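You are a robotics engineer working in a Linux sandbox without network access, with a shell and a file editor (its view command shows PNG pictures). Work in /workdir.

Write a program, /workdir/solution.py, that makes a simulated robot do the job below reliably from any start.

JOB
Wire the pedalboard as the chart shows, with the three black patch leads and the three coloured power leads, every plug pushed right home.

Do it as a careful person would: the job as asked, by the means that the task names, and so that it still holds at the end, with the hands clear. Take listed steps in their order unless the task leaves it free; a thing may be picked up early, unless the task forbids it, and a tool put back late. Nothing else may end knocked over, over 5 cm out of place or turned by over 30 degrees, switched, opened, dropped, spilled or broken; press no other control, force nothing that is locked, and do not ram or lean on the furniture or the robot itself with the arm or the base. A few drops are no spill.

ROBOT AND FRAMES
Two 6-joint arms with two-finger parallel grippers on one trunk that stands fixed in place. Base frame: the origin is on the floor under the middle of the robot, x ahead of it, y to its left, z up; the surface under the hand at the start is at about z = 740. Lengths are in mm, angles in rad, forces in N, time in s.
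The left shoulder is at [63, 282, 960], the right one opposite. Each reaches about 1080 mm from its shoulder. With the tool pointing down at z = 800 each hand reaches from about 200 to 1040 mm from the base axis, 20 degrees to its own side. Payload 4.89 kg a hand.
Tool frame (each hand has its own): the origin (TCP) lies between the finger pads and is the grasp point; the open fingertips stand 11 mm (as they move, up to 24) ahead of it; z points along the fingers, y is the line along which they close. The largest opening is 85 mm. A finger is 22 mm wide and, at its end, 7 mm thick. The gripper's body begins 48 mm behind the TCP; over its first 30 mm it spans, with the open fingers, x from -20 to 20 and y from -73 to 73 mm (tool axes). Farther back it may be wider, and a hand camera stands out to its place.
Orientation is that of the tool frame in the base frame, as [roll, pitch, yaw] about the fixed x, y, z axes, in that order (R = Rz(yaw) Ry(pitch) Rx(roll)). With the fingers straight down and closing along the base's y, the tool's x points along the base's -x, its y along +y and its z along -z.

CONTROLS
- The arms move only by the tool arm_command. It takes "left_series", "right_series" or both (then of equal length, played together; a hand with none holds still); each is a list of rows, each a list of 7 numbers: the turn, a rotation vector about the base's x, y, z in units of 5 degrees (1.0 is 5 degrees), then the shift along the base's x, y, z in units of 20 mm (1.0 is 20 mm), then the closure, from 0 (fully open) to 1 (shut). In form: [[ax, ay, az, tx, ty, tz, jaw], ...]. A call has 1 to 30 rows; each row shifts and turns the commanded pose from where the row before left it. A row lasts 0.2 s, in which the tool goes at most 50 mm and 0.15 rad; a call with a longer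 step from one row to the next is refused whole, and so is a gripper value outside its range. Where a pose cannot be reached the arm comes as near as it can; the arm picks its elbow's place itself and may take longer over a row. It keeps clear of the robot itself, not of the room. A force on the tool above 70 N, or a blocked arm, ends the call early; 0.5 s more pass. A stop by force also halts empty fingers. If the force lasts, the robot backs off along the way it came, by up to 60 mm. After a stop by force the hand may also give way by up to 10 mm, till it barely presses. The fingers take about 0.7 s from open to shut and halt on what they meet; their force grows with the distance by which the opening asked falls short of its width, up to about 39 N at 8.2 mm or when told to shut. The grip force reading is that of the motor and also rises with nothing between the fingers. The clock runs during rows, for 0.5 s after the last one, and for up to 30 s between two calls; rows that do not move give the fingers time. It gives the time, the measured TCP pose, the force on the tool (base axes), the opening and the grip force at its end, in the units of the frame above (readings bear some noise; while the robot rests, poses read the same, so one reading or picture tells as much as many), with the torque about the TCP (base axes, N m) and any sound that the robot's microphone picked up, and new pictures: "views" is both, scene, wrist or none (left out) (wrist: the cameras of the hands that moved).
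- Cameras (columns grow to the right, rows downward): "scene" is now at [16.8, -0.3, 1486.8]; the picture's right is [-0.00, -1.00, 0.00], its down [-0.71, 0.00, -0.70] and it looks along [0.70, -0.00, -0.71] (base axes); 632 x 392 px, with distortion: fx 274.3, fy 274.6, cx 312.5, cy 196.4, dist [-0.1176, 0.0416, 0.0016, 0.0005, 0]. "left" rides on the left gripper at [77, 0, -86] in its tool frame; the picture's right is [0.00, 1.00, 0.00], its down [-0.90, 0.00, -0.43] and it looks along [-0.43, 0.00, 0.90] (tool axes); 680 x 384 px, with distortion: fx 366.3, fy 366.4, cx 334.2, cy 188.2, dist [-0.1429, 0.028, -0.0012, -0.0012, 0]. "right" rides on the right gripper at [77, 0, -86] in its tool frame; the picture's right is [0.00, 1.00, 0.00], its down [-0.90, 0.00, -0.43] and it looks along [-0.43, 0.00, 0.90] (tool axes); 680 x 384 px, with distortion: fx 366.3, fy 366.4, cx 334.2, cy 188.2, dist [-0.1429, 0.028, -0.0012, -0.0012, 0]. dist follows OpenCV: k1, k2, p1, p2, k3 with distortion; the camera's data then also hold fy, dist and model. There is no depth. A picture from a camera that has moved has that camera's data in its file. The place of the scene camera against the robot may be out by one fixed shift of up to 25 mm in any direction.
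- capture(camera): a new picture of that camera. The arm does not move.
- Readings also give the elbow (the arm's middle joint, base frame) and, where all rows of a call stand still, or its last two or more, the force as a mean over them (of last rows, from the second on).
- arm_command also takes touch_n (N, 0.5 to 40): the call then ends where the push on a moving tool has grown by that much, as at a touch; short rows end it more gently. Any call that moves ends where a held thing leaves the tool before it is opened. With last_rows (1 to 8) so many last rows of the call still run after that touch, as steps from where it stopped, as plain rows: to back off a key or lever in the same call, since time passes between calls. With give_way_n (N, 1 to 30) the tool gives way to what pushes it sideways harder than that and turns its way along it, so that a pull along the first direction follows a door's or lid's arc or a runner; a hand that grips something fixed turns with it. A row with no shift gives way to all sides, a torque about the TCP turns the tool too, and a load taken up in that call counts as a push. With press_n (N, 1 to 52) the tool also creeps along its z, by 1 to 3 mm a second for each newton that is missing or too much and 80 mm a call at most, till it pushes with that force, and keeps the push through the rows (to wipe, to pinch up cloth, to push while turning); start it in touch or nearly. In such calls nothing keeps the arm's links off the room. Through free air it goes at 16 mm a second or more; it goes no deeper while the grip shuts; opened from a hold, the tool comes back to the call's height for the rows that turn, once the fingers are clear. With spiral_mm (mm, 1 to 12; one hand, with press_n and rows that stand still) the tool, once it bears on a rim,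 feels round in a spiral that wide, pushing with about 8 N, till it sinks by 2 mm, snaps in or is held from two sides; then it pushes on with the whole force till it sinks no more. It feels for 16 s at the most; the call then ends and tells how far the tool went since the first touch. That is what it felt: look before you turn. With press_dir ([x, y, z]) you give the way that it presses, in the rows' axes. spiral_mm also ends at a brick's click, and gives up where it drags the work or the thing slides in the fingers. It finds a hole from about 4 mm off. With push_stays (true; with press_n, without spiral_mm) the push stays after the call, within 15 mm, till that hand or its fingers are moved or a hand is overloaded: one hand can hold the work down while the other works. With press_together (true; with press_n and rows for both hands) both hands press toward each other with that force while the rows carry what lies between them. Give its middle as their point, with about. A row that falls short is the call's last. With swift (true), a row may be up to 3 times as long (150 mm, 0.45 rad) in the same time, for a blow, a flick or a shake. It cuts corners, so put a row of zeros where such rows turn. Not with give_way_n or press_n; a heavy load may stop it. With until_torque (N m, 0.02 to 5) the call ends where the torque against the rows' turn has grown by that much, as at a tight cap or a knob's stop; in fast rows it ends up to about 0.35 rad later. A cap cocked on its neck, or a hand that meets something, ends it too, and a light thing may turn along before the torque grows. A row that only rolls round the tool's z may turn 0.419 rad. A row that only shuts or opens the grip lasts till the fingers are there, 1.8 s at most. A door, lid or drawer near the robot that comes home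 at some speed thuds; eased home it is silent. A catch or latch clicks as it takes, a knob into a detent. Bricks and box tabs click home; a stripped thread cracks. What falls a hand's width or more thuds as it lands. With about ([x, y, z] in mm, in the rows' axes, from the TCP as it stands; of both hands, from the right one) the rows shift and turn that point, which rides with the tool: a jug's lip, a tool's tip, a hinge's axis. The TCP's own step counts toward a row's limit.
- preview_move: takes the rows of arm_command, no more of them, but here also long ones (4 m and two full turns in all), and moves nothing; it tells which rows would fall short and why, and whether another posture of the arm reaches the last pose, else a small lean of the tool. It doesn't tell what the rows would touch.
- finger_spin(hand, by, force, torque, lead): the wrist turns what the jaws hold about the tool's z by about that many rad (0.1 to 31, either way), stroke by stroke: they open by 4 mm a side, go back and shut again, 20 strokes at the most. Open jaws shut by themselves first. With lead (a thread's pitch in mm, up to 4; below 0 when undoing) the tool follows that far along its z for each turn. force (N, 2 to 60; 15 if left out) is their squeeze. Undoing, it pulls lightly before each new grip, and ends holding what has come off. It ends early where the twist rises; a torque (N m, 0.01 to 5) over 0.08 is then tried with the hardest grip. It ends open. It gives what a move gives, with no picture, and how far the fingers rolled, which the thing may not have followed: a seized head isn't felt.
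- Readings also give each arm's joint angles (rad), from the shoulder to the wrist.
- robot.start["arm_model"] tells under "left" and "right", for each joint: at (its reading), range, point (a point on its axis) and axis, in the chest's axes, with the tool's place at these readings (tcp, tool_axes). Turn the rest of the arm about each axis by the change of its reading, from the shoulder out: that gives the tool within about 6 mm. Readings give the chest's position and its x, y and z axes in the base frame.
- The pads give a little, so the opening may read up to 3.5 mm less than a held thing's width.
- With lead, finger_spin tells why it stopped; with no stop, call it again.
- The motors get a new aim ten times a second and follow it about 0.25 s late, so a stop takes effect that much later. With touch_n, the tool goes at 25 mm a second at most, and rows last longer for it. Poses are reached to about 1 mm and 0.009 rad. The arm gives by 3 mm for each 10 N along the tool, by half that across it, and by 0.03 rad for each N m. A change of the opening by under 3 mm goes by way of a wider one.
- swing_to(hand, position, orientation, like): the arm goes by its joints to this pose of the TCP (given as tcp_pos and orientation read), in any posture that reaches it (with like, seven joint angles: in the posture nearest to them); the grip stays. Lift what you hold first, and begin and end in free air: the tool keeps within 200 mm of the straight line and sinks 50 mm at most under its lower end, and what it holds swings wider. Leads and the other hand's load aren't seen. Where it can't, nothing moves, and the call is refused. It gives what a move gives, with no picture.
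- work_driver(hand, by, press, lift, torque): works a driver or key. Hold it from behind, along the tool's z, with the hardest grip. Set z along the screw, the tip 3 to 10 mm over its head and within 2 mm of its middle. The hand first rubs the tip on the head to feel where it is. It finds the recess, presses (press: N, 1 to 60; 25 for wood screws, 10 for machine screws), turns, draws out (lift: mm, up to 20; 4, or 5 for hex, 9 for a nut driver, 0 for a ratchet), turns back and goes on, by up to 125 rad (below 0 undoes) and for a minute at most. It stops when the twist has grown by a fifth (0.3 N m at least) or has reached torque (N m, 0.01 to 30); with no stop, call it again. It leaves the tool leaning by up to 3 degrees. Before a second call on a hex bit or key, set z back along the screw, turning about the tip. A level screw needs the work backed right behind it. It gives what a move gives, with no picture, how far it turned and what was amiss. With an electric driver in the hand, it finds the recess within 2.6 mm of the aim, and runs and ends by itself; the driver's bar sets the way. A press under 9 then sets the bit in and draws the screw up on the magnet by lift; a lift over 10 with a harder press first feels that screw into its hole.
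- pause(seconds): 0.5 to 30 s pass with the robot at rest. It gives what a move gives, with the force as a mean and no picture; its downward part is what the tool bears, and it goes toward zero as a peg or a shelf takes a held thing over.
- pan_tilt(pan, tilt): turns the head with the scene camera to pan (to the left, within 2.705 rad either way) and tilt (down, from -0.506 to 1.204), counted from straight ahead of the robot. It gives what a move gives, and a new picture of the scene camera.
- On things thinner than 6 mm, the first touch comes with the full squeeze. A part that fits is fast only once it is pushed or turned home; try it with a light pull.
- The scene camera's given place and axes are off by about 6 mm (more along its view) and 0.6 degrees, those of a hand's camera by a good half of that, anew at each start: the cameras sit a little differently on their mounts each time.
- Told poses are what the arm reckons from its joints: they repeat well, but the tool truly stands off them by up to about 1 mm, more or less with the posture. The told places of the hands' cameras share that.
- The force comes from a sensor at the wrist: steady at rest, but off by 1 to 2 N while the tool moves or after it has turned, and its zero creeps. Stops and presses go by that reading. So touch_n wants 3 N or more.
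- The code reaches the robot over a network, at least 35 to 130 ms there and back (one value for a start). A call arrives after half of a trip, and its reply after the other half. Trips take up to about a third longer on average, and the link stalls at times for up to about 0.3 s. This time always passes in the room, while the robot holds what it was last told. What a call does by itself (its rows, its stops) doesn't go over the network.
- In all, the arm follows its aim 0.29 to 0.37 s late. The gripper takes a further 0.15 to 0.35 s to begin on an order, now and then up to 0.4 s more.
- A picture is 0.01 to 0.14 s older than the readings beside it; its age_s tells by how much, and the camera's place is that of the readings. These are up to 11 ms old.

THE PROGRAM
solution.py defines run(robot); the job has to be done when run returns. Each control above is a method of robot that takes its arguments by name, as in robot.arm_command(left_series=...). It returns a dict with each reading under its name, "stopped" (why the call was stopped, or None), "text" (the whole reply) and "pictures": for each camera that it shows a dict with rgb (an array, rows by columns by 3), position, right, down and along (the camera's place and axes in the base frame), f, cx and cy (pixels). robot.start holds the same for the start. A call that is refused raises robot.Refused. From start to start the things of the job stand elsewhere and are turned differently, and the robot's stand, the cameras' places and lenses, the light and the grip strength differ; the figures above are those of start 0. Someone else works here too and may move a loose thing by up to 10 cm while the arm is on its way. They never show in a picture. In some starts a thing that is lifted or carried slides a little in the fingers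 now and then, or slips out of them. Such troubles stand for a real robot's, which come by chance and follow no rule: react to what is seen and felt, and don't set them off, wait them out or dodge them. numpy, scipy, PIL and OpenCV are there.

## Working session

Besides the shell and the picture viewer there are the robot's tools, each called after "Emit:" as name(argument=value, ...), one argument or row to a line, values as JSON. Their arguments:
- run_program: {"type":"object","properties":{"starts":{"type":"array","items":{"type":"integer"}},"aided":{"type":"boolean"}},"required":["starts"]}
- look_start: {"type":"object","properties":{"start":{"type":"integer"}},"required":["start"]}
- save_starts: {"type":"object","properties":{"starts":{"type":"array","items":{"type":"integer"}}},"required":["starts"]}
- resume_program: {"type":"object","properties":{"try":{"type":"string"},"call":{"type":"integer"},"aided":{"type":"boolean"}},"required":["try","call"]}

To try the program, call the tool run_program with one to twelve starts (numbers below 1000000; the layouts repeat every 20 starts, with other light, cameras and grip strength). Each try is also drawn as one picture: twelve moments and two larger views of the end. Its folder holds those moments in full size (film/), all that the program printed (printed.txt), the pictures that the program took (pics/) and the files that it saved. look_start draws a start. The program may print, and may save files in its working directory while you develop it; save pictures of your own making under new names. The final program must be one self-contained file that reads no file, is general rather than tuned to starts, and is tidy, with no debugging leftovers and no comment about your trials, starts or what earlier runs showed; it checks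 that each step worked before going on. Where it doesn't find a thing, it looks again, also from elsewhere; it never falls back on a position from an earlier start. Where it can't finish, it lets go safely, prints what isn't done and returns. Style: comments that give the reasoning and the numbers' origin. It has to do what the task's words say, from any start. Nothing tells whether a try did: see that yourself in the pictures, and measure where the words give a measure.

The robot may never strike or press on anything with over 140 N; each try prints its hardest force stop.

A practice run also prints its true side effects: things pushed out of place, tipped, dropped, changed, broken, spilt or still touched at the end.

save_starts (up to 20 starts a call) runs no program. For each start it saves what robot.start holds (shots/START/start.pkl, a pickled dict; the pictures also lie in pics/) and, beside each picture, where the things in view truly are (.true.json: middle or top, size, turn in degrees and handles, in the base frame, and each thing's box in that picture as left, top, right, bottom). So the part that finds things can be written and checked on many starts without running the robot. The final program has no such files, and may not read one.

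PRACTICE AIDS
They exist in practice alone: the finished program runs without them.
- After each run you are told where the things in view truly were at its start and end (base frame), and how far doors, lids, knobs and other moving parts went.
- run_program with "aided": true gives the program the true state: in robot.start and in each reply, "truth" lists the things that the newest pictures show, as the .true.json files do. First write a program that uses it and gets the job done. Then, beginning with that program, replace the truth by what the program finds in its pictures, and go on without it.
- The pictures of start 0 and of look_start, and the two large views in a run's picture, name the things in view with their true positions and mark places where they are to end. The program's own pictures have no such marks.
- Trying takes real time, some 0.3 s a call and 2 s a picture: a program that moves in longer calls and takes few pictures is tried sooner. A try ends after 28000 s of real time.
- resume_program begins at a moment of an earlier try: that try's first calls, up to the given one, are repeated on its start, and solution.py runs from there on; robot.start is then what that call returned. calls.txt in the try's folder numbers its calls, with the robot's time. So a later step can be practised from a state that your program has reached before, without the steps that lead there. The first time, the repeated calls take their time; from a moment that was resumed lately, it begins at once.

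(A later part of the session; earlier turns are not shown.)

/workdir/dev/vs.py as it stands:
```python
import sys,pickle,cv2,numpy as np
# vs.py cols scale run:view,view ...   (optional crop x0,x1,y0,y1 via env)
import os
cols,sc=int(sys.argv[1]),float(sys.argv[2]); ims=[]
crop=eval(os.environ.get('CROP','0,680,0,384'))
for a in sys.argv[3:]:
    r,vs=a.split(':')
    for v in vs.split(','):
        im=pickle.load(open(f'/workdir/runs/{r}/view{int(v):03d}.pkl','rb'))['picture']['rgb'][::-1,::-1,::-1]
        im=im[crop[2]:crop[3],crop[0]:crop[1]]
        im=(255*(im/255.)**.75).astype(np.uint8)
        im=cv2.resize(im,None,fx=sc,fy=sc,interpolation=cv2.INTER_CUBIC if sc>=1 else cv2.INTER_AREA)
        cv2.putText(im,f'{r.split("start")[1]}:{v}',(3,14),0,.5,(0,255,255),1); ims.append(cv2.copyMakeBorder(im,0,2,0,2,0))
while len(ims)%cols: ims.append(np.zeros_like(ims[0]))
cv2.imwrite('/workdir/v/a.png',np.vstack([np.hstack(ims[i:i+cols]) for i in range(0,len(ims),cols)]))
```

Emit:
run_program(
  starts=[61,62,64,65,66,67,69,70,71,74,75,78],
)

```text
start 61: the program ran to its end; ended at 743 s after 311 calls; force stops 0; side effects: none; picture: runs/019_start61/film.png
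truly, at the start (base frame, mm): black patch lead middle [737.0, 331.0, 744.0]; patch plug middle [829.0, 352.0, 746.0], turned -91.0 degrees; patch plug middle [829.0, 318.0, 746.0], turned -91.0 degrees; black patch lead middle [627.0, 398.0, 744.0]; patch plug middle [721.0, 392.0, 746.0], turned -104.0 degrees; patch plug middle [713.0, 359.0, 746.0], turned -104.0 degrees; black patch lead middle [567.0, 495.0, 744.0]; patch plug middle [660.0, 481.0, 746.0], turned -109.0 degrees; patch plug middle [649.0, 449.0, 746.0], turned -108.0 degrees; green power lead middle [625.0, -300.0, 744.0]; green power plug middle [709.0, -270.0, 745.0], turned -83.0 degrees; green power plug middle [715.0, -305.0, 745.0], turned -82.0 degrees; blue power lead middle [715.0, -275.0, 742.0]; blue power plug middle [836.0, -270.0, 745.0], turned -96.0 degrees; blue power plug middle [828.0, -303.0, 745.0], turned -95.0 degrees; orange power lead middle [782.0, -397.0, 742.0]
truly, at the end (base frame, mm): black patch lead middle [575.0, 142.0, 770.0]; patch plug middle [662.0, 117.0, 783.0], turned -91.0 degrees; patch plug middle [662.0, 162.0, 783.0], turned -90.0 degrees; black patch lead middle [575.0, -68.0, 769.0]; patch plug middle [661.0, -95.0, 783.0], turned -91.0 degrees; patch plug middle [661.0, -48.0, 783.0], turned -90.0 degrees; black patch lead middle [570.0, 33.0, 774.0]; patch plug middle [661.0, 57.0, 783.0], turned -90.0 degrees; patch plug middle [661.0, 12.0, 783.0], turned -90.0 degrees; green power lead middle [575.0, -72.0, 764.0]; green power plug middle [656.0, -18.0, 783.0], turned -90.0 degrees; green power plug middle [656.0, -127.0, 783.0], turned -90.0 degrees; blue power lead middle [576.0, -48.0, 777.0]; blue power plug middle [656.0, 87.0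, 783.0], turned 89.0 degrees; blue power plug middle [655.0, -157.0, 783.0], turned 94.0 degrees; orange power lead middle [560.0, 2.0, 775.0]
ECHO 9V: something keeps the fingers from closing round the plug
ECHO 9V: something keeps the fingers from closing round the plug
CHORUS 9V: the plug isn't where it was seen
All twelve plugs are home.

start 62: the program ran to its end; ended at 714 s after 301 calls; force stops 0; side effects: none; picture: runs/019_start62/film.png
truly, at the start (base frame, mm): black patch lead middle [675.0, 247.0, 744.0]; patch plug middle [763.0, 279.0, 746.0], turned -80.0 degrees; patch plug middle [769.0, 245.0, 746.0], turned -80.0 degrees; black patch lead middle [633.0, 330.0, 744.0]; patch plug middle [725.0, 347.0, 746.0], turned -90.0 degrees; patch plug middle [725.0, 313.0, 746.0], turned -90.0 degrees; black patch lead middle [720.0, 415.0, 744.0]; patch plug middle [813.0, 430.0, 746.0], turned -92.0 degrees; patch plug middle [812.0, 396.0, 746.0], turned -91.0 degrees; green power lead middle [619.0, -291.0, 743.0]; green power plug middle [707.0, -310.0, 745.0], turned -113.0 degrees; green power plug middle [693.0, -342.0, 745.0], turned -113.0 degrees; blue power lead middle [720.0, -369.0, 742.0]; blue power plug middle [838.0, -341.0, 745.0], turned -91.0 degrees; blue power plug middle [837.0, -375.0, 745.0], turned -91.0 degrees; orange power lead middle [622.0, -468.0, 742.0]
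truly, at the end (base frame, mm): black patch lead middle [573.0, -89.0, 771.0]; patch plug middle [654.0, -128.0, 783.0], turned -99.0 degrees; patch plug middle [661.0, -82.0, 783.0], turned -99.0 degrees; black patch lead middle [589.0, 15.0, 772.0]; patch plug middle [671.0, -22.0, 783.0], turned -99.0 degrees; patch plug middle [678.0, 22.0, 783.0], turned -99.0 degrees; black patch lead middle [600.0, 116.0, 773.0]; patch plug middle [694.0, 126.0, 783.0], turned -99.0 degrees; patch plug middle [687.0, 81.0, 783.0], turned -99.0 degrees; green power lead middle [572.0, -93.0, 765.0]; green power plug middle [661.0, -51.0, 783.0], turned -99.0 degrees; green power plug middle [644.0, -159.0, 783.0], turned -99.0 degrees; blue power lead middle [587.0, -56.0, 774.0]; blue power plug middle [677.0, 52.0, 783.0], turned -99.0 degrees; blue power plug middle [639.0, -189.0, 783.0], turned -99.0 degrees; orange power lead middle [563.0, -12.0, 778.0]
ECHO 9V: something keeps the fingers from closing round the plug
All twelve plugs are home.

start 64: the program ran to its end; ended at 733 s after 300 calls; force stops 0; side effects: none; picture: runs/019_start64/film.png
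truly, at the start (base frame, mm): black patch lead middle [539.0, 227.0, 744.0]; patch plug middle [625.0, 266.0, 746.0], turned -76.0 degrees; patch plug middle [633.0, 233.0, 746.0], turned -76.0 degrees; black patch lead middle [767.0, 364.0, 744.0]; patch plug middle [862.0, 366.0, 746.0], turned -100.0 degrees; patch plug middle [856.0, 332.0, 746.0], turned -100.0 degrees; black patch lead middle [739.0, 499.0, 744.0]; patch plug middle [821.0, 546.0, 746.0], turned -71.0 degrees; patch plug middle [832.0, 514.0, 746.0], turned -71.0 degrees; green power lead middle [570.0, -162.0, 743.0]; green power plug middle [659.0, -161.0, 745.0], turned -100.0 degrees; green power plug middle [653.0, -194.0, 745.0], turned -100.0 degrees; blue power lead middle [678.0, -229.0, 742.0]; blue power plug middle [797.0, -240.0, 745.0], turned -103.0 degrees; blue power plug middle [789.0, -274.0, 745.0], turned -103.0 degrees; orange power lead middle [803.0, -345.0, 742.0]
truly, at the end (base frame, mm): black patch lead middle [624.0, -27.0, 772.0]; patch plug middle [710.0, -55.0, 783.0], turned -92.0 degrees; patch plug middle [711.0, -8.0, 783.0], turned -91.0 degrees; black patch lead middle [625.0, 79.0, 773.0]; patch plug middle [712.0, 52.0, 783.0], turned -92.0 degrees; patch plug middle [713.0, 97.0, 783.0], turned -91.0 degrees; black patch lead middle [623.0, 180.0, 774.0]; patch plug middle [715.0, 202.0, 783.0], turned -91.0 degrees; patch plug middle [714.0, 157.0, 783.0], turned -91.0 degrees; green power lead middle [624.0, -29.0, 764.0]; green power plug middle [706.0, 22.0, 783.0], turned -91.0 degrees; green power plug middle [704.0, -87.0, 783.0], turned -91.0 degrees; blue power lead middle [610.0, 10.0, 762.0]; blue power plug middle [709.0, 127.0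, 783.0], turned -91.0 degrees; blue power plug middle [704.0, -117.0, 783.0], turned -92.0 degrees; orange power lead middle [605.0, 43.0, 777.0]
All twelve plugs are home.

start 65: the program ran to its end; ended at 684 s after 300 calls; force stops 0; side effects: none; picture: runs/019_start65/film.png
truly, at the start (base frame, mm): black patch lead middle [514.0, 174.0, 744.0]; patch plug middle [599.0, 215.0, 746.0], turned -74.0 degrees; patch plug middle [608.0, 182.0, 746.0], turned -74.0 degrees; black patch lead middle [705.0, 337.0, 744.0]; patch plug middle [799.0, 336.0, 746.0], turned -101.0 degrees; patch plug middle [793.0, 302.0, 746.0], turned -101.0 degrees; black patch lead middle [573.0, 373.0, 744.0]; patch plug middle [658.0, 412.0, 746.0], turned -76.0 degrees; patch plug middle [667.0, 379.0, 746.0], turned -76.0 degrees; green power lead middle [563.0, -290.0, 743.0]; green power plug middle [652.0, -304.0, 745.0], turned -110.0 degrees; green power plug middle [640.0, -336.0, 745.0], turned -110.0 degrees; blue power lead middle [711.0, -375.0, 742.0]; blue power plug middle [828.0, -351.0, 745.0], turned -87.0 degrees; blue power plug middle [830.0, -385.0, 745.0], turned -87.0 degrees; orange power lead middle [760.0, -427.0, 742.0]
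truly, at the end (base frame, mm): black patch lead middle [590.0, -127.0, 769.0]; patch plug middle [676.0, -152.0, 783.0], turned -90.0 degrees; patch plug middle [676.0, -105.0, 783.0], turned -89.0 degrees; black patch lead middle [582.0, 80.0, 773.0]; patch plug middle [673.0, 105.0, 783.0], turned -89.0 degrees; patch plug middle [674.0, 60.0, 783.0], turned -89.0 degrees; black patch lead middle [588.0, -21.0, 771.0]; patch plug middle [675.0, -45.0, 783.0], turned -90.0 degrees; patch plug middle [675.0, 0.0, 783.0], turned -89.0 degrees; green power lead middle [596.0, -130.0, 774.0]; green power plug middle [672.0, -184.0, 783.0], turned -90.0 degrees; green power plug middle [670.0, -75.0, 783.0], turned -89.0 degrees; blue power lead middle [576.0, -95.0, 767.0]; blue power plug middle [669.0, 30.0, 783.0], turned -89.0 degrees; blue power plug middle [672.0, -214.0, 783.0], turned -89.0 degrees; orange power lead middle [571.0, -55.0, 775.0]
RETURN: something keeps the fingers from closing round the plug
All twelve plugs are home.

start 66: the program ran to its end; ended at 776 s after 328 calls; force stops 0; side effects: none; picture: runs/019_start66/film.png
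truly, at the start (base frame, mm): black patch lead middle [653.0, 360.0, 744.0]; patch plug middle [746.0, 378.0, 746.0], turned -89.0 degrees; patch plug middle [746.0, 344.0, 746.0], turned -89.0 degrees; black patch lead middle [734.0, 456.0, 744.0]; patch plug middle [828.0, 451.0, 746.0], turned -104.0 degrees; patch plug middle [820.0, 417.0, 746.0], turned -104.0 degrees; black patch lead middle [685.0, 509.0, 744.0]; patch plug middle [770.0, 549.0, 746.0], turned -75.0 degrees; patch plug middle [779.0, 516.0, 746.0], turned -75.0 degrees; green power lead middle [691.0, -263.0, 742.0]; green power plug middle [759.0, -204.0, 745.0], turned -60.0 degrees; green power plug middle [776.0, -234.0, 745.0], turned -60.0 degrees; blue power lead middle [780.0, -245.0, 746.0]; blue power plug middle [897.0, -266.0, 745.0], turned -108.0 degrees; blue power plug middle [886.0, -298.0, 745.0], turned -108.0 degrees; orange power lead middle [630.0, -392.0, 742.0]
truly, at the end (base frame, mm): black patch lead middle [606.0, -4.0, 770.0]; patch plug middle [692.0, -34.0, 783.0], turned -93.0 degrees; patch plug middle [694.0, 13.0, 783.0], turned -92.0 degrees; black patch lead middle [605.0, 98.0, 776.0]; patch plug middle [698.0, 118.0, 783.0], turned -93.0 degrees; patch plug middle [696.0, 73.0, 783.0], turned -92.0 degrees; black patch lead middle [610.0, 202.0, 774.0]; patch plug middle [703.0, 223.0, 783.0], turned -93.0 degrees; patch plug middle [701.0, 178.0, 783.0], turned -92.0 degrees; green power lead middle [634.0, -42.0, 772.0]; green power plug middle [688.0, 42.0, 783.0], turned 89.0 degrees; green power plug middle [685.0, -65.0, 783.0], turned -95.0 degrees; blue power lead middle [593.0, 29.0, 757.0]; blue power plug middle [684.0, -96.0, 783.0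], turned 87.0 degrees; blue power plug middle [694.0, 148.0, 783.0], turned -92.0 degrees; orange power lead middle [593.0, 67.0, 779.0]
POWER CHORUS: stopped in row 12 (right hand): the held thing left the tool; the commanded pose is now the measured one
FUZZ 9V: something keeps the fingers from closing round the plug
All twelve plugs are home.

start 67: the program ran to its end; ended at 1655 s after 662 calls; force stops 0; side effects: none; picture: runs/019_start67/film.png
truly, at the start (base frame, mm): black patch lead middle [720.0, 312.0, 744.0]; patch plug middle [812.0, 327.0, 746.0], turned -91.0 degrees; patch plug middle [812.0, 293.0, 746.0], turned -91.0 degrees; black patch lead middle [842.0, 431.0, 747.0]; patch plug middle [928.0, 395.0, 747.0], turned -125.0 degrees; patch plug middle [912.0, 368.0, 747.0], turned -122.0 degrees; black patch lead middle [868.0, 443.0, 745.0]; patch plug middle [936.0, 510.0, 747.0], turned -56.0 degrees; patch plug middle [960.0, 469.0, 746.0], turned -63.0 degrees; green power lead middle [683.0, -287.0, 743.0]; green power plug middle [769.0, -261.0, 745.0], turned -84.0 degrees; green power plug middle [772.0, -295.0, 745.0], turned -84.0 degrees; blue power lead middle [840.0, -353.0, 742.0]; blue power plug middle [927.0, -270.0, 745.0], turned -55.0 degrees; blue power plug middle [947.0, -298.0, 745.0], turned -55.0 degrees; orange power lead middle [895.0, -305.0, 743.0]
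truly, at the end (base frame, mm): black patch lead middle [635.0, -1.0, 769.0]; patch plug middle [716.0, -40.0, 783.0], turned -100.0 degrees; patch plug middle [723.0, 6.0, 783.0], turned -99.0 degrees; black patch lead middle [655.0, 116.0, 773.0]; patch plug middle [740.0, 109.0, 783.0], turned -99.0 degrees; patch plug middle [733.0, 65.0, 783.0], turned -100.0 degrees; black patch lead middle [662.0, 204.0, 781.0]; patch plug middle [750.0, 169.0, 783.0], turned 80.0 degrees; patch plug middle [757.0, 213.0, 783.0], turned 81.0 degrees; green power lead middle [644.0, -17.0, 766.0]; green power plug middle [705.0, -71.0, 783.0], turned -99.0 degrees; green power plug middle [723.0, 36.0, 783.0], turned -99.0 degrees; blue power lead middle [652.0, 16.0, 776.0]; blue power plug middle [700.0, -101.0, 783.0], turned -99.0 degrees; blue power plug middle [740.0, 140.0, 783.0], turned -99.0 degrees; orange power lead middle [655.0, 82.0, 772.0]
FUZZ OUT: the cable isn't where it was seen
FUZZ OUT: the fingers shut on nothing
FUZZ OUT: the fingers shut on nothing
FUZZ OUT: the fingers shut on nothing
FUZZ OUT: the cable isn't where it was seen
FUZZ OUT: the fingers shut on nothing
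FUZZ 9V: something keeps the fingers from closing round the plug
POWER FUZZ: the plug isn't where it was seen
POWER FUZZ: the plug isn't where it was seen
POWER FUZZ: no part of the orange lead is within reach
All twelve plugs are home.

start 69: the program ran to its end; ended at 685 s after 300 calls; force stops 0; side effects: none; picture: runs/019_start69/film.png
truly, at the start (base frame, mm): black patch lead middle [727.0, 220.0, 744.0]; patch plug middle [797.0, 281.0, 746.0], turned -56.0 degrees; patch plug middle [816.0, 253.0, 746.0], turned -56.0 degrees; black patch lead middle [552.0, 302.0, 744.0]; patch plug middle [638.0, 342.0, 747.0], turned -76.0 degrees; patch plug middle [646.0, 308.0, 746.0], turned -76.0 degrees; black patch lead middle [701.0, 382.0, 744.0]; patch plug middle [771.0, 445.0, 746.0], turned -59.0 degrees; patch plug middle [789.0, 416.0, 746.0], turned -59.0 degrees; green power lead middle [467.0, -204.0, 743.0]; green power plug middle [555.0, -221.0, 745.0], turned -112.0 degrees; green power plug middle [542.0, -253.0, 745.0], turned -112.0 degrees; blue power lead middle [674.0, -292.0, 742.0]; blue power plug middle [788.0, -333.0, 745.0], turned -127.0 degrees; blue power plug middle [768.0, -360.0, 745.0], turned -127.0 degrees; orange power lead middle [677.0, -446.0, 742.0]
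truly, at the end (base frame, mm): black patch lead middle [537.0, -42.0, 766.0]; patch plug middle [623.0, -49.0, 783.0], turned -83.0 degrees; patch plug middle [617.0, -5.0, 783.0], turned -82.0 degrees; black patch lead middle [544.0, -145.0, 774.0]; patch plug middle [631.0, -109.0, 783.0], turned -82.0 degrees; patch plug middle [638.0, -155.0, 783.0], turned -82.0 degrees; black patch lead middle [515.0, 63.0, 772.0]; patch plug middle [602.0, 99.0, 783.0], turned -82.0 degrees; patch plug middle [609.0, 55.0, 783.0], turned -82.0 degrees; green power lead middle [546.0, -146.0, 776.0]; green power plug middle [622.0, -80.0, 783.0], turned -82.0 degrees; green power plug middle [637.0, -188.0, 783.0], turned -82.0 degrees; blue power lead middle [529.0, -107.0, 763.0]; blue power plug middle [607.0, 24.0, 783.0], turned -82.0 degrees; blue power plug middle [641.0, -217.0, 783.0], turned -82.0 degrees; orange power lead middle [518.0, -70.0, 773.0]
CHORUS 9V: something keeps the fingers from closing round the plug
All twelve plugs are home.

start 70: the program ran to its end; ended at 648 s after 273 calls; force stops 0; side effects: none; picture: runs/019_start70/film.png
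truly, at the start (base frame, mm): black patch lead middle [611.0, 257.0, 744.0]; patch plug middle [703.0, 278.0, 746.0], turned -88.0 degrees; patch plug middle [705.0, 244.0, 746.0], turned -88.0 degrees; black patch lead middle [651.0, 329.0, 744.0]; patch plug middle [742.0, 351.0, 746.0], turned -87.0 degrees; patch plug middle [744.0, 317.0, 746.0], turned -87.0 degrees; black patch lead middle [682.0, 437.0, 744.0]; patch plug middle [776.0, 437.0, 746.0], turned -101.0 degrees; patch plug middle [770.0, 403.0, 746.0], turned -100.0 degrees; green power lead middle [505.0, -351.0, 743.0]; green power plug middle [589.0, -320.0, 745.0], turned -81.0 degrees; green power plug middle [594.0, -353.0, 745.0], turned -81.0 degrees; blue power lead middle [649.0, -390.0, 742.0]; blue power plug middle [756.0, -337.0, 745.0], turned -71.0 degrees; blue power plug middle [767.0, -369.0, 745.0], turned -71.0 degrees; orange power lead middle [603.0, -541.0, 742.0]
truly, at the end (base frame, mm): black patch lead middle [508.0, -134.0, 774.0]; patch plug middle [597.0, -152.0, 783.0], turned -86.0 degrees; patch plug middle [593.0, -106.0, 783.0], turned -85.0 degrees; black patch lead middle [498.0, -28.0, 773.0]; patch plug middle [588.0, -45.0, 783.0], turned -85.0 degrees; patch plug middle [584.0, -1.0, 783.0], turned -85.0 degrees; black patch lead middle [486.0, 72.0, 772.0]; patch plug middle [575.0, 104.0, 783.0], turned -85.0 degrees; patch plug middle [579.0, 59.0, 783.0], turned -85.0 degrees; green power lead middle [509.0, -137.0, 765.0]; green power plug middle [585.0, -76.0, 783.0], turned -85.0 degrees; green power plug middle [595.0, -185.0, 783.0], turned -85.0 degrees; blue power lead middle [490.0, -100.0, 761.0]; blue power plug middle [576.0, 29.0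, 783.0], turned -85.0 degrees; blue power plug middle [597.0, -214.0, 783.0], turned -86.0 degrees; orange power lead middle [481.0, -62.0, 774.0]
All twelve plugs are home.

start 71: the program ran to its end; ended at 595 s after 264 calls; force stops 0; side effects: none; picture: runs/019_start71/film.png
truly, at the start (base frame, mm): black patch lead middle [580.0, 275.0, 744.0]; patch plug middle [663.0, 319.0, 746.0], turned -73.0 degrees; patch plug middle [673.0, 286.0, 746.0], turned -73.0 degrees; black patch lead middle [760.0, 462.0, 744.0]; patch plug middle [846.0, 424.0, 746.0], turned -124.0 degrees; patch plug middle [827.0, 396.0, 746.0], turned -124.0 degrees; black patch lead middle [535.0, 424.0, 744.0]; patch plug middle [609.0, 482.0, 746.0], turned -62.0 degrees; patch plug middle [625.0, 452.0, 746.0], turned -62.0 degrees; green power lead middle [557.0, -238.0, 743.0]; green power plug middle [646.0, -233.0, 745.0], turned -97.0 degrees; green power plug middle [642.0, -266.0, 745.0], turned -97.0 degrees; blue power lead middle [728.0, -330.0, 742.0]; blue power plug middle [843.0, -299.0, 745.0], turned -83.0 degrees; blue power plug middle [847.0, -333.0, 745.0], turned -83.0 degrees; orange power lead middle [633.0, -370.0, 742.0]
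truly, at the end (base frame, mm): black patch lead middle [601.0, -78.0, 773.0]; patch plug middle [689.0, -103.0, 783.0], turned -90.0 degrees; patch plug middle [688.0, -56.0, 783.0], turned -89.0 degrees; black patch lead middle [595.0, 129.0, 772.0]; patch plug middle [686.0, 154.0, 783.0], turned -90.0 degrees; patch plug middle [687.0, 109.0, 783.0], turned -89.0 degrees; black patch lead middle [596.0, 24.0, 773.0]; patch plug middle [687.0, 49.0, 783.0], turned -90.0 degrees; patch plug middle [688.0, 4.0, 783.0], turned -89.0 degrees; green power lead middle [603.0, -86.0, 763.0]; green power plug middle [683.0, -26.0, 783.0], turned -89.0 degrees; green power plug middle [684.0, -135.0, 783.0], turned -89.0 degrees; blue power lead middle [613.0, -45.0, 781.0]; blue power plug middle [684.0, -165.0, 783.0], turned -90.0 degrees; blue power plug middle [682.0, 78.0, 783.0], turned 91.0 degrees; orange power lead middle [577.0, -5.0, 764.0]
All twelve plugs are home.

start 74: the program ran to its end; ended at 756 s after 315 calls; force stops 0; side effects: none; picture: runs/019_start74/film.png
truly, at the start (base frame, mm): black patch lead middle [757.0, 258.0, 744.0]; patch plug middle [850.0, 270.0, 746.0], turned -93.0 degrees; patch plug middle [848.0, 236.0, 746.0], turned -93.0 degrees; black patch lead middle [850.0, 381.0, 744.0]; patch plug middle [944.0, 377.0, 746.0], turned -115.0 degrees; patch plug middle [930.0, 346.0, 746.0], turned -115.0 degrees; black patch lead middle [716.0, 378.0, 744.0]; patch plug middle [794.0, 431.0, 746.0], turned -66.0 degrees; patch plug middle [807.0, 400.0, 746.0], turned -66.0 degrees; green power lead middle [704.0, -318.0, 743.0]; green power plug middle [793.0, -307.0, 745.0], turned -94.0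 degrees; blue power lead middle [900.0, -372.0, 742.0]; blue power plug middle [1019.0, -365.0, 745.0], turned -95.0 degrees; blue power plug middle [1016.0, -399.0, 745.0], turned -95.0 degrees; orange power lead middle [861.0, -543.0, 742.0]
truly, at the end (base frame, mm): black patch lead middle [710.0, -149.0, 773.0]; patch plug middle [800.0, -158.0, 783.0], turned -80.0 degrees; patch plug middle [792.0, -112.0, 783.0], turned -79.0 degrees; black patch lead middle [693.0, -66.0, 779.0]; patch plug middle [772.0, -9.0, 783.0], turned -79.0 degrees; patch plug middle [780.0, -53.0, 783.0], turned -79.0 degrees; black patch lead middle [667.0, 53.0, 773.0]; patch plug middle [753.0, 94.0, 783.0], turned -79.0 degrees; patch plug middle [761.0, 50.0, 783.0], turned -79.0 degrees; green power lead middle [711.0, -152.0, 764.0]; green power plug middle [781.0, -84.0, 783.0], turned -79.0 degrees; green power plug middle [801.0, -191.0, 783.0], turned -80.0 degrees; blue power lead middle [690.0, -120.0, 762.0]; blue power plug middle [761.0, 19.0, 783.0], turned -79.0 degrees; blue power plug middle [807.0, -220.0, 783.0], turned -79.0 degrees; orange power lead middle [674.0, -82.0, 765.0]
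All twelve plugs are home.

start 75: the program ran to its end; ended at 627 s after 280 calls; force stops 0; side effects: none; picture: runs/019_start75/film.png
truly, at the start (base frame, mm): black patch lead middle [664.0, 259.0, 744.0]; patch plug middle [758.0, 268.0, 746.0], turned -95.0 degrees; patch plug middle [755.0, 234.0, 746.0], turned -95.0 degrees; black patch lead middle [809.0, 361.0, 748.0]; patch plug middle [903.0, 369.0, 746.0], turned -97.0 degrees; patch plug middle [899.0, 335.0, 746.0], turned -97.0 degrees; black patch lead middle [702.0, 322.0, 744.0]; patch plug middle [791.0, 351.0, 746.0], turned -83.0 degrees; patch plug middle [796.0, 317.0, 746.0], turned -83.0 degrees; green power lead middle [698.0, -283.0, 743.0]; green power plug middle [782.0, -316.0, 745.0], turned -123.0 degrees; green power plug middle [763.0, -345.0, 745.0], turned -123.0 degrees; blue power lead middle [771.0, -433.0, 742.0]; blue power plug middle [872.0, -369.0, 745.0], turned -66.0 degrees; blue power plug middle [886.0, -400.0, 745.0], turned -66.0 degrees; orange power lead middle [818.0, -521.0, 742.0]
truly, at the end (base frame, mm): black patch lead middle [631.0, -141.0, 772.0]; patch plug middle [720.0, -157.0, 783.0], turned -84.0 degrees; patch plug middle [715.0, -111.0, 783.0], turned -83.0 degrees; black patch lead middle [606.0, 68.0, 775.0]; patch plug middle [696.0, 53.0, 783.0], turned -84.0 degrees; patch plug middle [691.0, 98.0, 783.0], turned -83.0 degrees; black patch lead middle [614.0, -40.0, 774.0]; patch plug middle [703.0, -6.0, 783.0], turned -84.0 degrees; patch plug middle [708.0, -51.0, 783.0], turned -83.0 degrees; green power lead middle [640.0, -143.0, 766.0]; green power plug middle [719.0, -190.0, 783.0], turned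 -84.0 degrees; green power plug middle [706.0, -82.0, 783.0], turned -83.0 degrees; blue power lead middle [623.0, -108.0, 780.0]; blue power plug middle [722.0, -219.0, 783.0], turned -84.0 degrees; blue power plug middle [694.0, 23.0, 783.0], turned -83.0 degrees; orange power lead middle [603.0, -70.0, 781.0]
All twelve plugs are home.

start 78: the program ran to its end; ended at 746 s after 313 calls; force stops 0; side effects: none; picture: runs/019_start78/film.png
truly, at the start (base frame, mm): black patch lead middle [528.0, 262.0, 744.0]; patch plug middle [622.0, 265.0, 746.0], turned -99.0 degrees; patch plug middle [617.0, 232.0, 746.0], turned -99.0 degrees; black patch lead middle [630.0, 322.0, 744.0]; patch plug middle [724.0, 323.0, 746.0], turned -100.0 degrees; patch plug middle [718.0, 289.0, 746.0], turned -100.0 degrees; black patch lead middle [630.0, 438.0, 744.0]; patch plug middle [723.0, 425.0, 746.0], turned -108.0 degrees; patch plug middle [713.0, 393.0, 746.0], turned -108.0 degrees; green power lead middle [725.0, -311.0, 743.0]; green power plug middle [809.0, -281.0, 745.0], turned -82.0 degrees; green power plug middle [814.0, -315.0, 745.0], turned -82.0 degrees; blue power lead middle [597.0, -382.0, 742.0]; blue power plug middle [710.0, -344.0, 745.0], turned -80.0 degrees; blue power plug middle [716.0, -377.0, 745.0], turned -80.0 degrees; orange power lead middle [757.0, -473.0, 742.0]
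truly, at the end (base frame, mm): black patch lead middle [515.0, -143.0, 772.0]; patch plug middle [604.0, -157.0, 783.0], turned -84.0 degrees; patch plug middle [599.0, -111.0, 783.0], turned -84.0 degrees; black patch lead middle [504.0, -36.0, 772.0]; patch plug middle [593.0, -51.0, 783.0], turned -84.0 degrees; patch plug middle [588.0, -6.0, 783.0], turned -84.0 degrees; black patch lead middle [488.0, 64.0, 773.0]; patch plug middle [577.0, 98.0, 783.0], turned -84.0 degrees; patch plug middle [582.0, 53.0, 783.0], turned -84.0 degrees; green power lead middle [524.0, -143.0, 765.0]; green power plug middle [602.0, -190.0, 783.0], turned -84.0 degrees; green power plug middle [591.0, -82.0, 783.0], turned -84.0 degrees; blue power lead middle [501.0, -110.0, 780.0]; blue power plug middle [606.0, -220.0, 783.0], turned 96.0 degrees; blue power plug middle [580.0, 23.0, 783.0], turned -84.0 degrees; orange power lead middle [487.0, -73.0, 774.0]
ECHO 9V: something keeps the fingers from closing round the plug
All twelve plugs are home.
```

```bash
cd /workdir; python3 dev/brief.py '019_start6[1267]' | sed 's/ h\[[^]]*\] [-0-9.]*//g; s/hole \[[^]]*\] //g; s/something keeps the fingers from closing round the plug/KEEP/g' | cut -c1-900; grep -B14 -A8 'held thing left' runs/019_start66/log.txt | cut -c1-200 | head -30; grep -c thud runs/019*/log.txt | tr '\n' ' '
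```

```text
## 019_start61
ECHO 9V: v57 [pinch 3.8 w10.0] {KEEP} v61 [pinch 2.0 w10.0] {KEEP} v64 CABLE 12.0 1 v65 [pinch 0.2 w2.8] v69 [pinch 0.4 w10.8] v70 v71 push(3 lack -0.1 F8.4) v72 gap-0.2 
CHORUS 9V: v81 PIN 0.0 0 v82 [pinch 0.2 w5.6] v86 {the plug isn't where it was seen} v89 [pinch 0.2 w9.6] v90 v91 push(4 lack 0.1 F13.1) v92 gap0.09 
inspect: v118 -0.2 -0.3 -0.3 -0.2 -0.1 0.1 0.0 0.3 0.2 0.1 0.1 0.4 {All twelve plugs are home.} 
> 311 t=743.3 r=1559 arm r n F 13.9 16.5 17.6 14.7 19.1 17.1 8.4 13.1 13.1 12.6 9.8 11.8
## 019_start62
ECHO 9V: v57 [pinch 3.9 w10.0] {KEEP} v60 CABLE 12.0 0 v61 [pinch 0.4 w2.3] v65 [pinch 0.2 w10.0] v66 v67 push(4 lack -0.5 F11.0) v68 gap-0.6 
inspect: v112 -0.2 -0.3 -0.2 -0.2 0.1 0.4 -0.1 -0.2 -0.0 -0.2 -0.2 -0.0 {All twelve plugs are home.} 
> 301 t=713.7 r=1436 arm r n F 16.4 12.4 13.4 16.3 16.7 19.8 11.0 12.9 7.9 11.2 10.7 11.3
## 019_start66
POWER CHORUS: v80 CABLE 96.0 1 v81 [pinch 0.6 w2.7] v83 CABLE 24.0 13 v84 [pinch 2.7 w4.6] STOP#220 {stopped in row 12 (right hand): the held thing left the tool; the comm} v87 [pinch 0.4 w9.9] v88 v89 push(4 lack 0.2 F11.5) v90 gap-1.7 
FUZZ 9V: v94 [pinch 1.6 w9.9] v95 v99 [pinch 2.4 w9.9] {KEEP} v102 CABLE 12.0 1 v103 [pinch 0.5 w2.7] v107 [pinch 0.4 w9.9] v108 v111 [pinch 1.1 w9.9] v112 v113 push(3 lack 0.5 F9.3) v114 gap0.59 
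inspect: v122 1.5 1.4 1.6 1.5 1.7 1.8 0.8 0.8 2.0 0.9 0.9 0.9 {All twelve plugs are home.} 
> 328 t=776.4 r=1661 arm l n F 15.3 15.4 13.4 15.7 11.6 16.9 10.7 13.9 11.6 11.5 9.3 9.1
## 019_start67
CHORUS IN: v36 PIN 0.0 9 v37 [pinch 0.2 w6.1] v41 [pinch 0.1 w12.9] v42 v43 push(5 lack -0.5 F16.6) v44 gap-0.3 
FUZZ OUT: v46 CABLE 72.0 0 v47 {the cable isn't where it was seen} v54 CABLE 92.0 0 v55 [pinch 0.3 w3.0] v65 CABLE 84.0 0 v66 [pinch 8.1 w0.0] {the fingers shut on nothing} v73 CABLE 100.0 37 v74 [pinch 0.3 w3.0] v84 CABLE 68.0 1 v85 [pinch 0.6 w0.0] {the fingers shut on nothing} v92 CABLE 92.0 30 v93 [pinch 0.5 w3.0] v103 CABLE 72.0 0 v104 [pinch 1.8 w0.0] {the fingers shut on nothing} v111 CABLE 68.0 15 v112 {the cable isn't where it was seen} v119 CABLE 88.0 4 v120 [pinch 0.0 w3.0] v130 CABLE 68.0 5 v131 [pinch 11.4 w0.0] {the fingers shut on nothing} 
unplug: v132 <pop> 
FUZZ 9V: v195 [pinch 0.2 w9.9] v196 v200 [pinch 0.0 w9.9] v201 v204 [pinch 4.1 w9.5] {KEEP} v207 [pinch 1.2 w9.9] v208 v209 push(3 lack 0.6 F11.1) v210 gap0.59 
POWER FUZZ: v214 PIN 0.0 0 v215 [pinch 1.0 w5.3] v217 PIN 0.0 0 v218 [pinch 0.9 w5.3] v221 {the plug isn't where it was seen} v223 PIN 0.0 0 v224 [pinch 0.9 w5.7] v226 PIN 0.0 0 v227 [pinch 1.0 w5.7] v230 {the plug isn't where it was seen} v232 PIN 0.0 0 v233 [pinch 1.0 w5.7] v235 PIN 0.0 0 v236 [pinch 0.9 w5.7] v238 CABLE 80.0 1 v239 [pinch 1.0 w1.5] v246 {no part of the orange lead is within reach} 
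unplug: v247 <pop> 
inspect: v265 1.6 2.8 1.4 1.2 1.7 1.8 1.0 0.9 1.0 1.0 1.1 1.5 v266 push(5 lack 0.0 F25.4 NOSNAP) v267 gap0.90 
inspect: v269 1.8 1.6 1.6 1.4 1.8 2.0 1.1 1.2 1.4 1.2 1.4 1.5 {All twelve plugs are home.} 
> 662 t=1655.3 r=2927 arm l  F 15.4 18.8 14.4 15.3 16.6 19.4 17.8 12.3 8.8 9.0 11.9 11.1 9.7 11.5 25.4
   # view 82
> 214 t=497.8 r=1049 arm r n=6  p=[647.1, 0.6, 999.2] F=[0.8, 2.0, -3.2] w=85.1 g=0.2  
   # view 83
   # option [ -36.4 -170.8] -35 0.85 114 None
   # option [ -36.4 -170.8] -35 0.85 114 None
   # draw CABLE 24.0 13
> 215 t=502.9 r=1058 arm r n=8  p=[618.6, -70.4, 855.8] F=[-0.3, 0.4, 0.7] w=20.5 g=0.1  
   # view 84
   # cable 24.0 [612.8 -57.3 744.6] [-0.1  0. ] 0.7
> 216 t=505.0 r=1060 arm r n=4  p=[611.5, -59.5, 786.1] F=[0.0, -0.2, 0.9] w=14.1 g=0.1  
> 217 t=508.8 r=1070 arm r n=16 {'touch_n': 4.0} p=[612.7, -57.5, 765.4] F=[-0.3, -0.3, 1.1] w=14.1 g=0.4 stopped in row 16 (right hand): the force on the tool changed by as much as was asked; the 
> 218 t=510.0 r=1075 arm r n=1  p=[612.8, -57.3, 766.3] F=[-0.9, 0.7, 0.9] w=4.6 g=20.5  
   # pinch 2.746283045063251 4.6 [0.7 0.9 2.7]
> 219 t=511.7 r=1082 arm r n=5  p=[612.5, -57.9, 823.5] F=[-0.5, -0.2, -2.0] w=4.2 g=20.9  
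> 220 t=514.6 r=1093 arm r n=14 {'touch_n': 7.0} p=[571.2, -86.1, 822.7] F=[0.4, 2.1, 0.3] w=4.2 g=20.4 stopped in row 12 (right hand): the held thing left the tool; the commanded pose is now th 
POWER CHORUS: stopped in row 12 (right hand): the held thing left the tool; the commanded pose is now the measured one
> 221 t=515.9 r=1098 arm r n=1  p=[571.2, -86.0, 822.7] F=[-0.5, 0.6, 0.2] w=15.2 g=0.3  
> 222 t=517.0 r=1101 arm r n=2  p=[571.2, -86.3, 856.0] F=[-0.2, 1.1, 0.1] w=15.2 g=0.1  
> 223 t=518.9 r=1104 arm r n=6  p=[436.6, -78.9, 1000.0] F=[0.6, 2.5, -3.1] w=84.7 g=0.1  
   # view 85
> 224 t=520.8 r=1107 arm r n=6  p=[607.0, -86.1, 1000.1] F=[1.5, 2.3, -3.7] w=84.7 g=0.0  
   # view 86
   # option [ -85.6 -229.1] -67 1.03 0 0
> 225 t=525.5 r=1113 arm r n=12  p=[605.6, -143.7, 855.8] F=[0.2, -1.0, 3.1] w=16.3 g=0.0  
runs/019_start61/log.txt:0 runs/019_start62/log.txt:0 runs/019_start64/log.txt:0 runs/019_start65/log.txt:0 runs/019_start66/log.txt:0 runs/019_start67/log.txt:0 runs/019_start69/log.txt:0 runs/019_start70/log.txt:0 runs/019_start71/log.txt:0 runs/019_start74/log.txt:0 runs/019_start75/log.txt:0 runs/019_start78/log.txt:0 
```

```bash
cd /workdir && python3 dev/vs.py 3 0.9 019_start67:34,38,45,46,47,55,212,214,217,223,238,241 019_start66:79,80,83; awk '/===== FUZZ OUT/,/===== unplug/' runs/019_start67/log.txt | grep -E 'mate|option' | head -8; awk '/===== POWER FUZZ/,/===== unplug/' runs/019_start67/log.txt | grep -E 'option' | uniq | head -12;  grep -hE 'sockets' runs/019_start6[67]/log.txt | cut -c1-150; grep -B1 -A1 -m1 "n=2[0-9] {'touch_n': 4.0}" runs/019_start6[67]/log.txt | cut -c1-200
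```

```text
   # mate [-64.3 129.7] 47.0 [122.4]
   # option [-45.6 169.5] 65 0.71 0 None
   # option [-45.6 169.5] 65 0.71 0 None
   # mate [-57.3 125.9] 51.0 [131.]
   # option [-44.3 167.9] 73 0.92 0 None
   # option [-44.3 167.9] 73 0.92 0 None
   # mate [-50.7 119.4] 41.0 [34.7]
   # option [-25.3 155.3] 55 0.92 0 None
   # option [-101.7  170.2] 173 1.0 2 None
   # option [-102.1  176.6] 149 1.03 0 None
   # option [-110.7  190.9] 145 1.02 0 0
   # option [-110.7  191.5] 146 0.94 130 0
   # option [-110.7  191.5] 146 0.94 130 None
   # option [-110.3  202.5] 133 0.98 130 0
   # option [-110.3  202.5] 133 0.98 130 None
   # option [-103.3  215. ] 125 0.97 0 0
   # option [-103.3  215.2] 122 0.95 130 0
   # option [-103.3  215.2] 122 0.95 130 None
   # option [-124.2  210.7] 126 0.93 130 0
   # option [-124.2  210.7] 126 0.93 130 None
   # sockets [9.] 1.0 0.04 [703.6  74.8 740.7] -2.64 [-0.   0.3 -0.1] [ 0.  -0.1 -0.3]
   # sockets [9. 8.] 1.0 0.23 [703.2  76.8 740.7] -2.5 [ 0.7 -0.3 -1.3] [ 0.1 -0.5 -0.2]
   # sockets [ 9.  8. 10.] 1.0 0.28 [702.8  77.5 740.7] -2.63 [ 2.1  0.5 -1.4] [-0.  -0.2 -0.4]
   # sockets [ 9.  8. 10. 10.] 1.0 0.27 [702.9  77.8 740.7] -2.64 [ 2.4  0.6 -1.4] [-0.1 -0.2 -0.4]
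   # sockets [ 9.  8. 10. 10. 10.] 1.0 0.33 [702.8  78.  740.7] -2.47 [ 2.3  0.5 -1.5] [-0.1 -0.3 -0.3]
   # sockets [4.] 1.0 0.05 [698.4  76.5 739.6] -2.29 [ 0.   1.8 -2. ] [ 0.1 -0.  -0.1]
   # sockets [4. 3.] 1.0 0.12 [703.5  76.3 739.6] -2.26 [-0.3  1.9  2.5] [ 0.5 -0.1 -0.1]
   # sockets [4. 3. 5.] 1.0 0.15 [703.2  76.7 739.6] -2.48 [0.8 2.  2.6] [ 0.5  0.1 -0.2]
   # sockets [4. 3. 5. 5.] 1.0 0.18 [703.2  77.2 739.6] -2.52 [1.3 2.5 2.7] [ 0.4  0.1 -0.2]
   # sockets [4. 3. 5. 5. 5.] 1.0 0.21 [703.2  77.2 739.6] -2.53 [1.3 2.7 2.7] [ 0.4  0.1 -0.2]
   # sockets [9.] 1.0 0.06 [799.8  29.8 741. ] -6.43 [ 0.   2.2 -2.5] [0.1 0.1 0.3]
   # sockets [9. 8.] 1.0 0.07 [796.2  31.2 741. ] -6.44 [ 0.8  1.6 -6. ] [-0.1  0.1  0.3]
   # sockets [ 9.  8. 13.] 1.0 0.15 [796.3  31.3 741. ] -6.52 [ 1.3  1.7 -5.8] [-0.1  0.2  0.2]
   # sockets [ 9.  8. 13. 10.] 1.0 0.16 [796.4  31.3 741. ] -6.5 [ 1.3  1.5 -5.9] [-0.1  0.2  0.3]
   # sockets [ 9.  8. 13. 10. 10.] 1.0 0.16 [796.4  31.3 741. ] -6.52 [ 1.2  1.6 -5.9] [-0.1  0.2  0.2]
   # sockets [5.] 1.0 0.1 [777.5  38.2 741. ] -5.64 [ 1.2  1.6 -5.9] [-0.1  0.2  0.2]
   # sockets [5. 4.] 1.0 0.17 [777.8  38.  741. ] -5.48 [ 1.2  1.6 -5.9] [-0.1  0.2  0.2]
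   # sockets [5.] 1.0 0.09 [776.   38.6 741. ] -5.69 [ 1.2  1.6 -5.9] [-0.1  0.2  0.2]
   # sockets [5. 4.] 1.0 0.18 [776.3  38.6 741. ] -5.54 [ 1.2  1.6 -5.9] [-0.1  0.2  0.2]
   # sockets [5.] 1.0 0.09 [760.7  49.4 741. ] -6.9 [ 1.2  1.6 -5.9] [-0.1  0.2  0.2]
   # sockets [5. 5.] 1.0 0.32 [761.1  49.5 741. ] -6.76 [ 1.2  1.6 -5.9] [-0.1  0.2  0.2]
   # sockets [5.] 1.0 0.13 [740.6  69.2 741. ] -9.39 [ 1.2  1.6 -5.9] [-0.1  0.2  0.2]
   # sockets [5. 5.] 1.0 0.24 [741.1  69.  741. ] -9.24 [ 1.2  1.6 -5.9] [-0.1  0.2  0.2]
   # sockets [6.] 1.0 0.13 [740.7  68.9 741. ] -9.48 [ 1.2  1.6 -5.9] [-0.1  0.2  0.2]
   # sockets [6. 5.] 1.0 0.21 [741.1  68.8 741. ] -9.31 [ 1.2  1.6 -5.9] [-0.1  0.2  0.2]
   # sockets [4.] 1.0 0.04 [738.6  71.  740.1] -9.47 [ 0.  -1.2  1.5] [-0.  -0.1 -0.1]
   # sockets [4. 3.] 1.0 0.09 [739.2  68.7 740.1] -9.56 [-2.2 -1.9  2.4] [ 0.3 -0.1 -0.1]
   # sockets [4. 3. 7.] 1.0 0.27 [739.6  68.3 740.1] -9.33 [-2.7 -1.7  1.9] [ 0.2 -0.1 -0. ]
   # sockets [4. 3. 7. 5.] 1.0 0.28 [739.5  68.5 740.1] -9.4 [-2.7 -1.3  2. ] [ 0.1 -0.1 -0.1]
   # sockets [4. 3. 7. 5. 5.] 1.0 0.27 [739.5  68.4 740.1] -9.42 [-2.7 -1.4  2. ] [ 0.1 -0.1 -0.1]
   # sockets [2.] 1.0 0.1 [737.9  68.5 740.1] -9.79 [-2.7 -1.4  2. ] [ 0.1 -0.1 -0.1]
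   # sockets [2. 1.] 1.0 0.15 [739.4  68.3 740.1] -9.37 [-2.7 -1.4  2. ] [ 0.1 -0.1 -0.1]
runs/019_start66/log.txt-> 6 t=13.5 r=21 arm l n=6  p=[515.1, 79.3, 789.8] F=[-0.3, -0.6, 0.6] w=20.5 g=0.1  
runs/019_start66/log.txt:> 7 t=17.7 r=24 arm l n=29 {'touch_n': 4.0} p=[515.5, 79.3, 764.7] F=[0.3, 0.0, 0.6] w=20.5 g=0.0 stopped in row 18 (left hand): the force on the tool changed by as much as wa
runs/019_start66/log.txt-> 8 t=19.2 r=27 arm l n=4  p=[514.7, 79.5, 894.5] F=[0.3, 0.0, -0.9] w=20.5 g=0.0  
--
runs/019_start67/log.txt-> 6 t=13.8 r=17 arm l n=6  p=[609.3, 51.8, 789.2] F=[0.0, 0.1, 0.8] w=20.5 g=0.0  
runs/019_start67/log.txt:> 7 t=17.9 r=21 arm l n=29 {'touch_n': 4.0} p=[609.7, 52.4, 765.0] F=[-0.1, -0.2, 0.8] w=20.5 g=0.0 stopped in row 18 (left hand): the force on the tool changed by as much as 
runs/019_start67/log.txt-> 8 t=19.4 r=23 arm l n=4  p=[609.8, 52.4, 895.2] F=[0.0, -0.2, -0.6] w=20.5 g=0.1  
```

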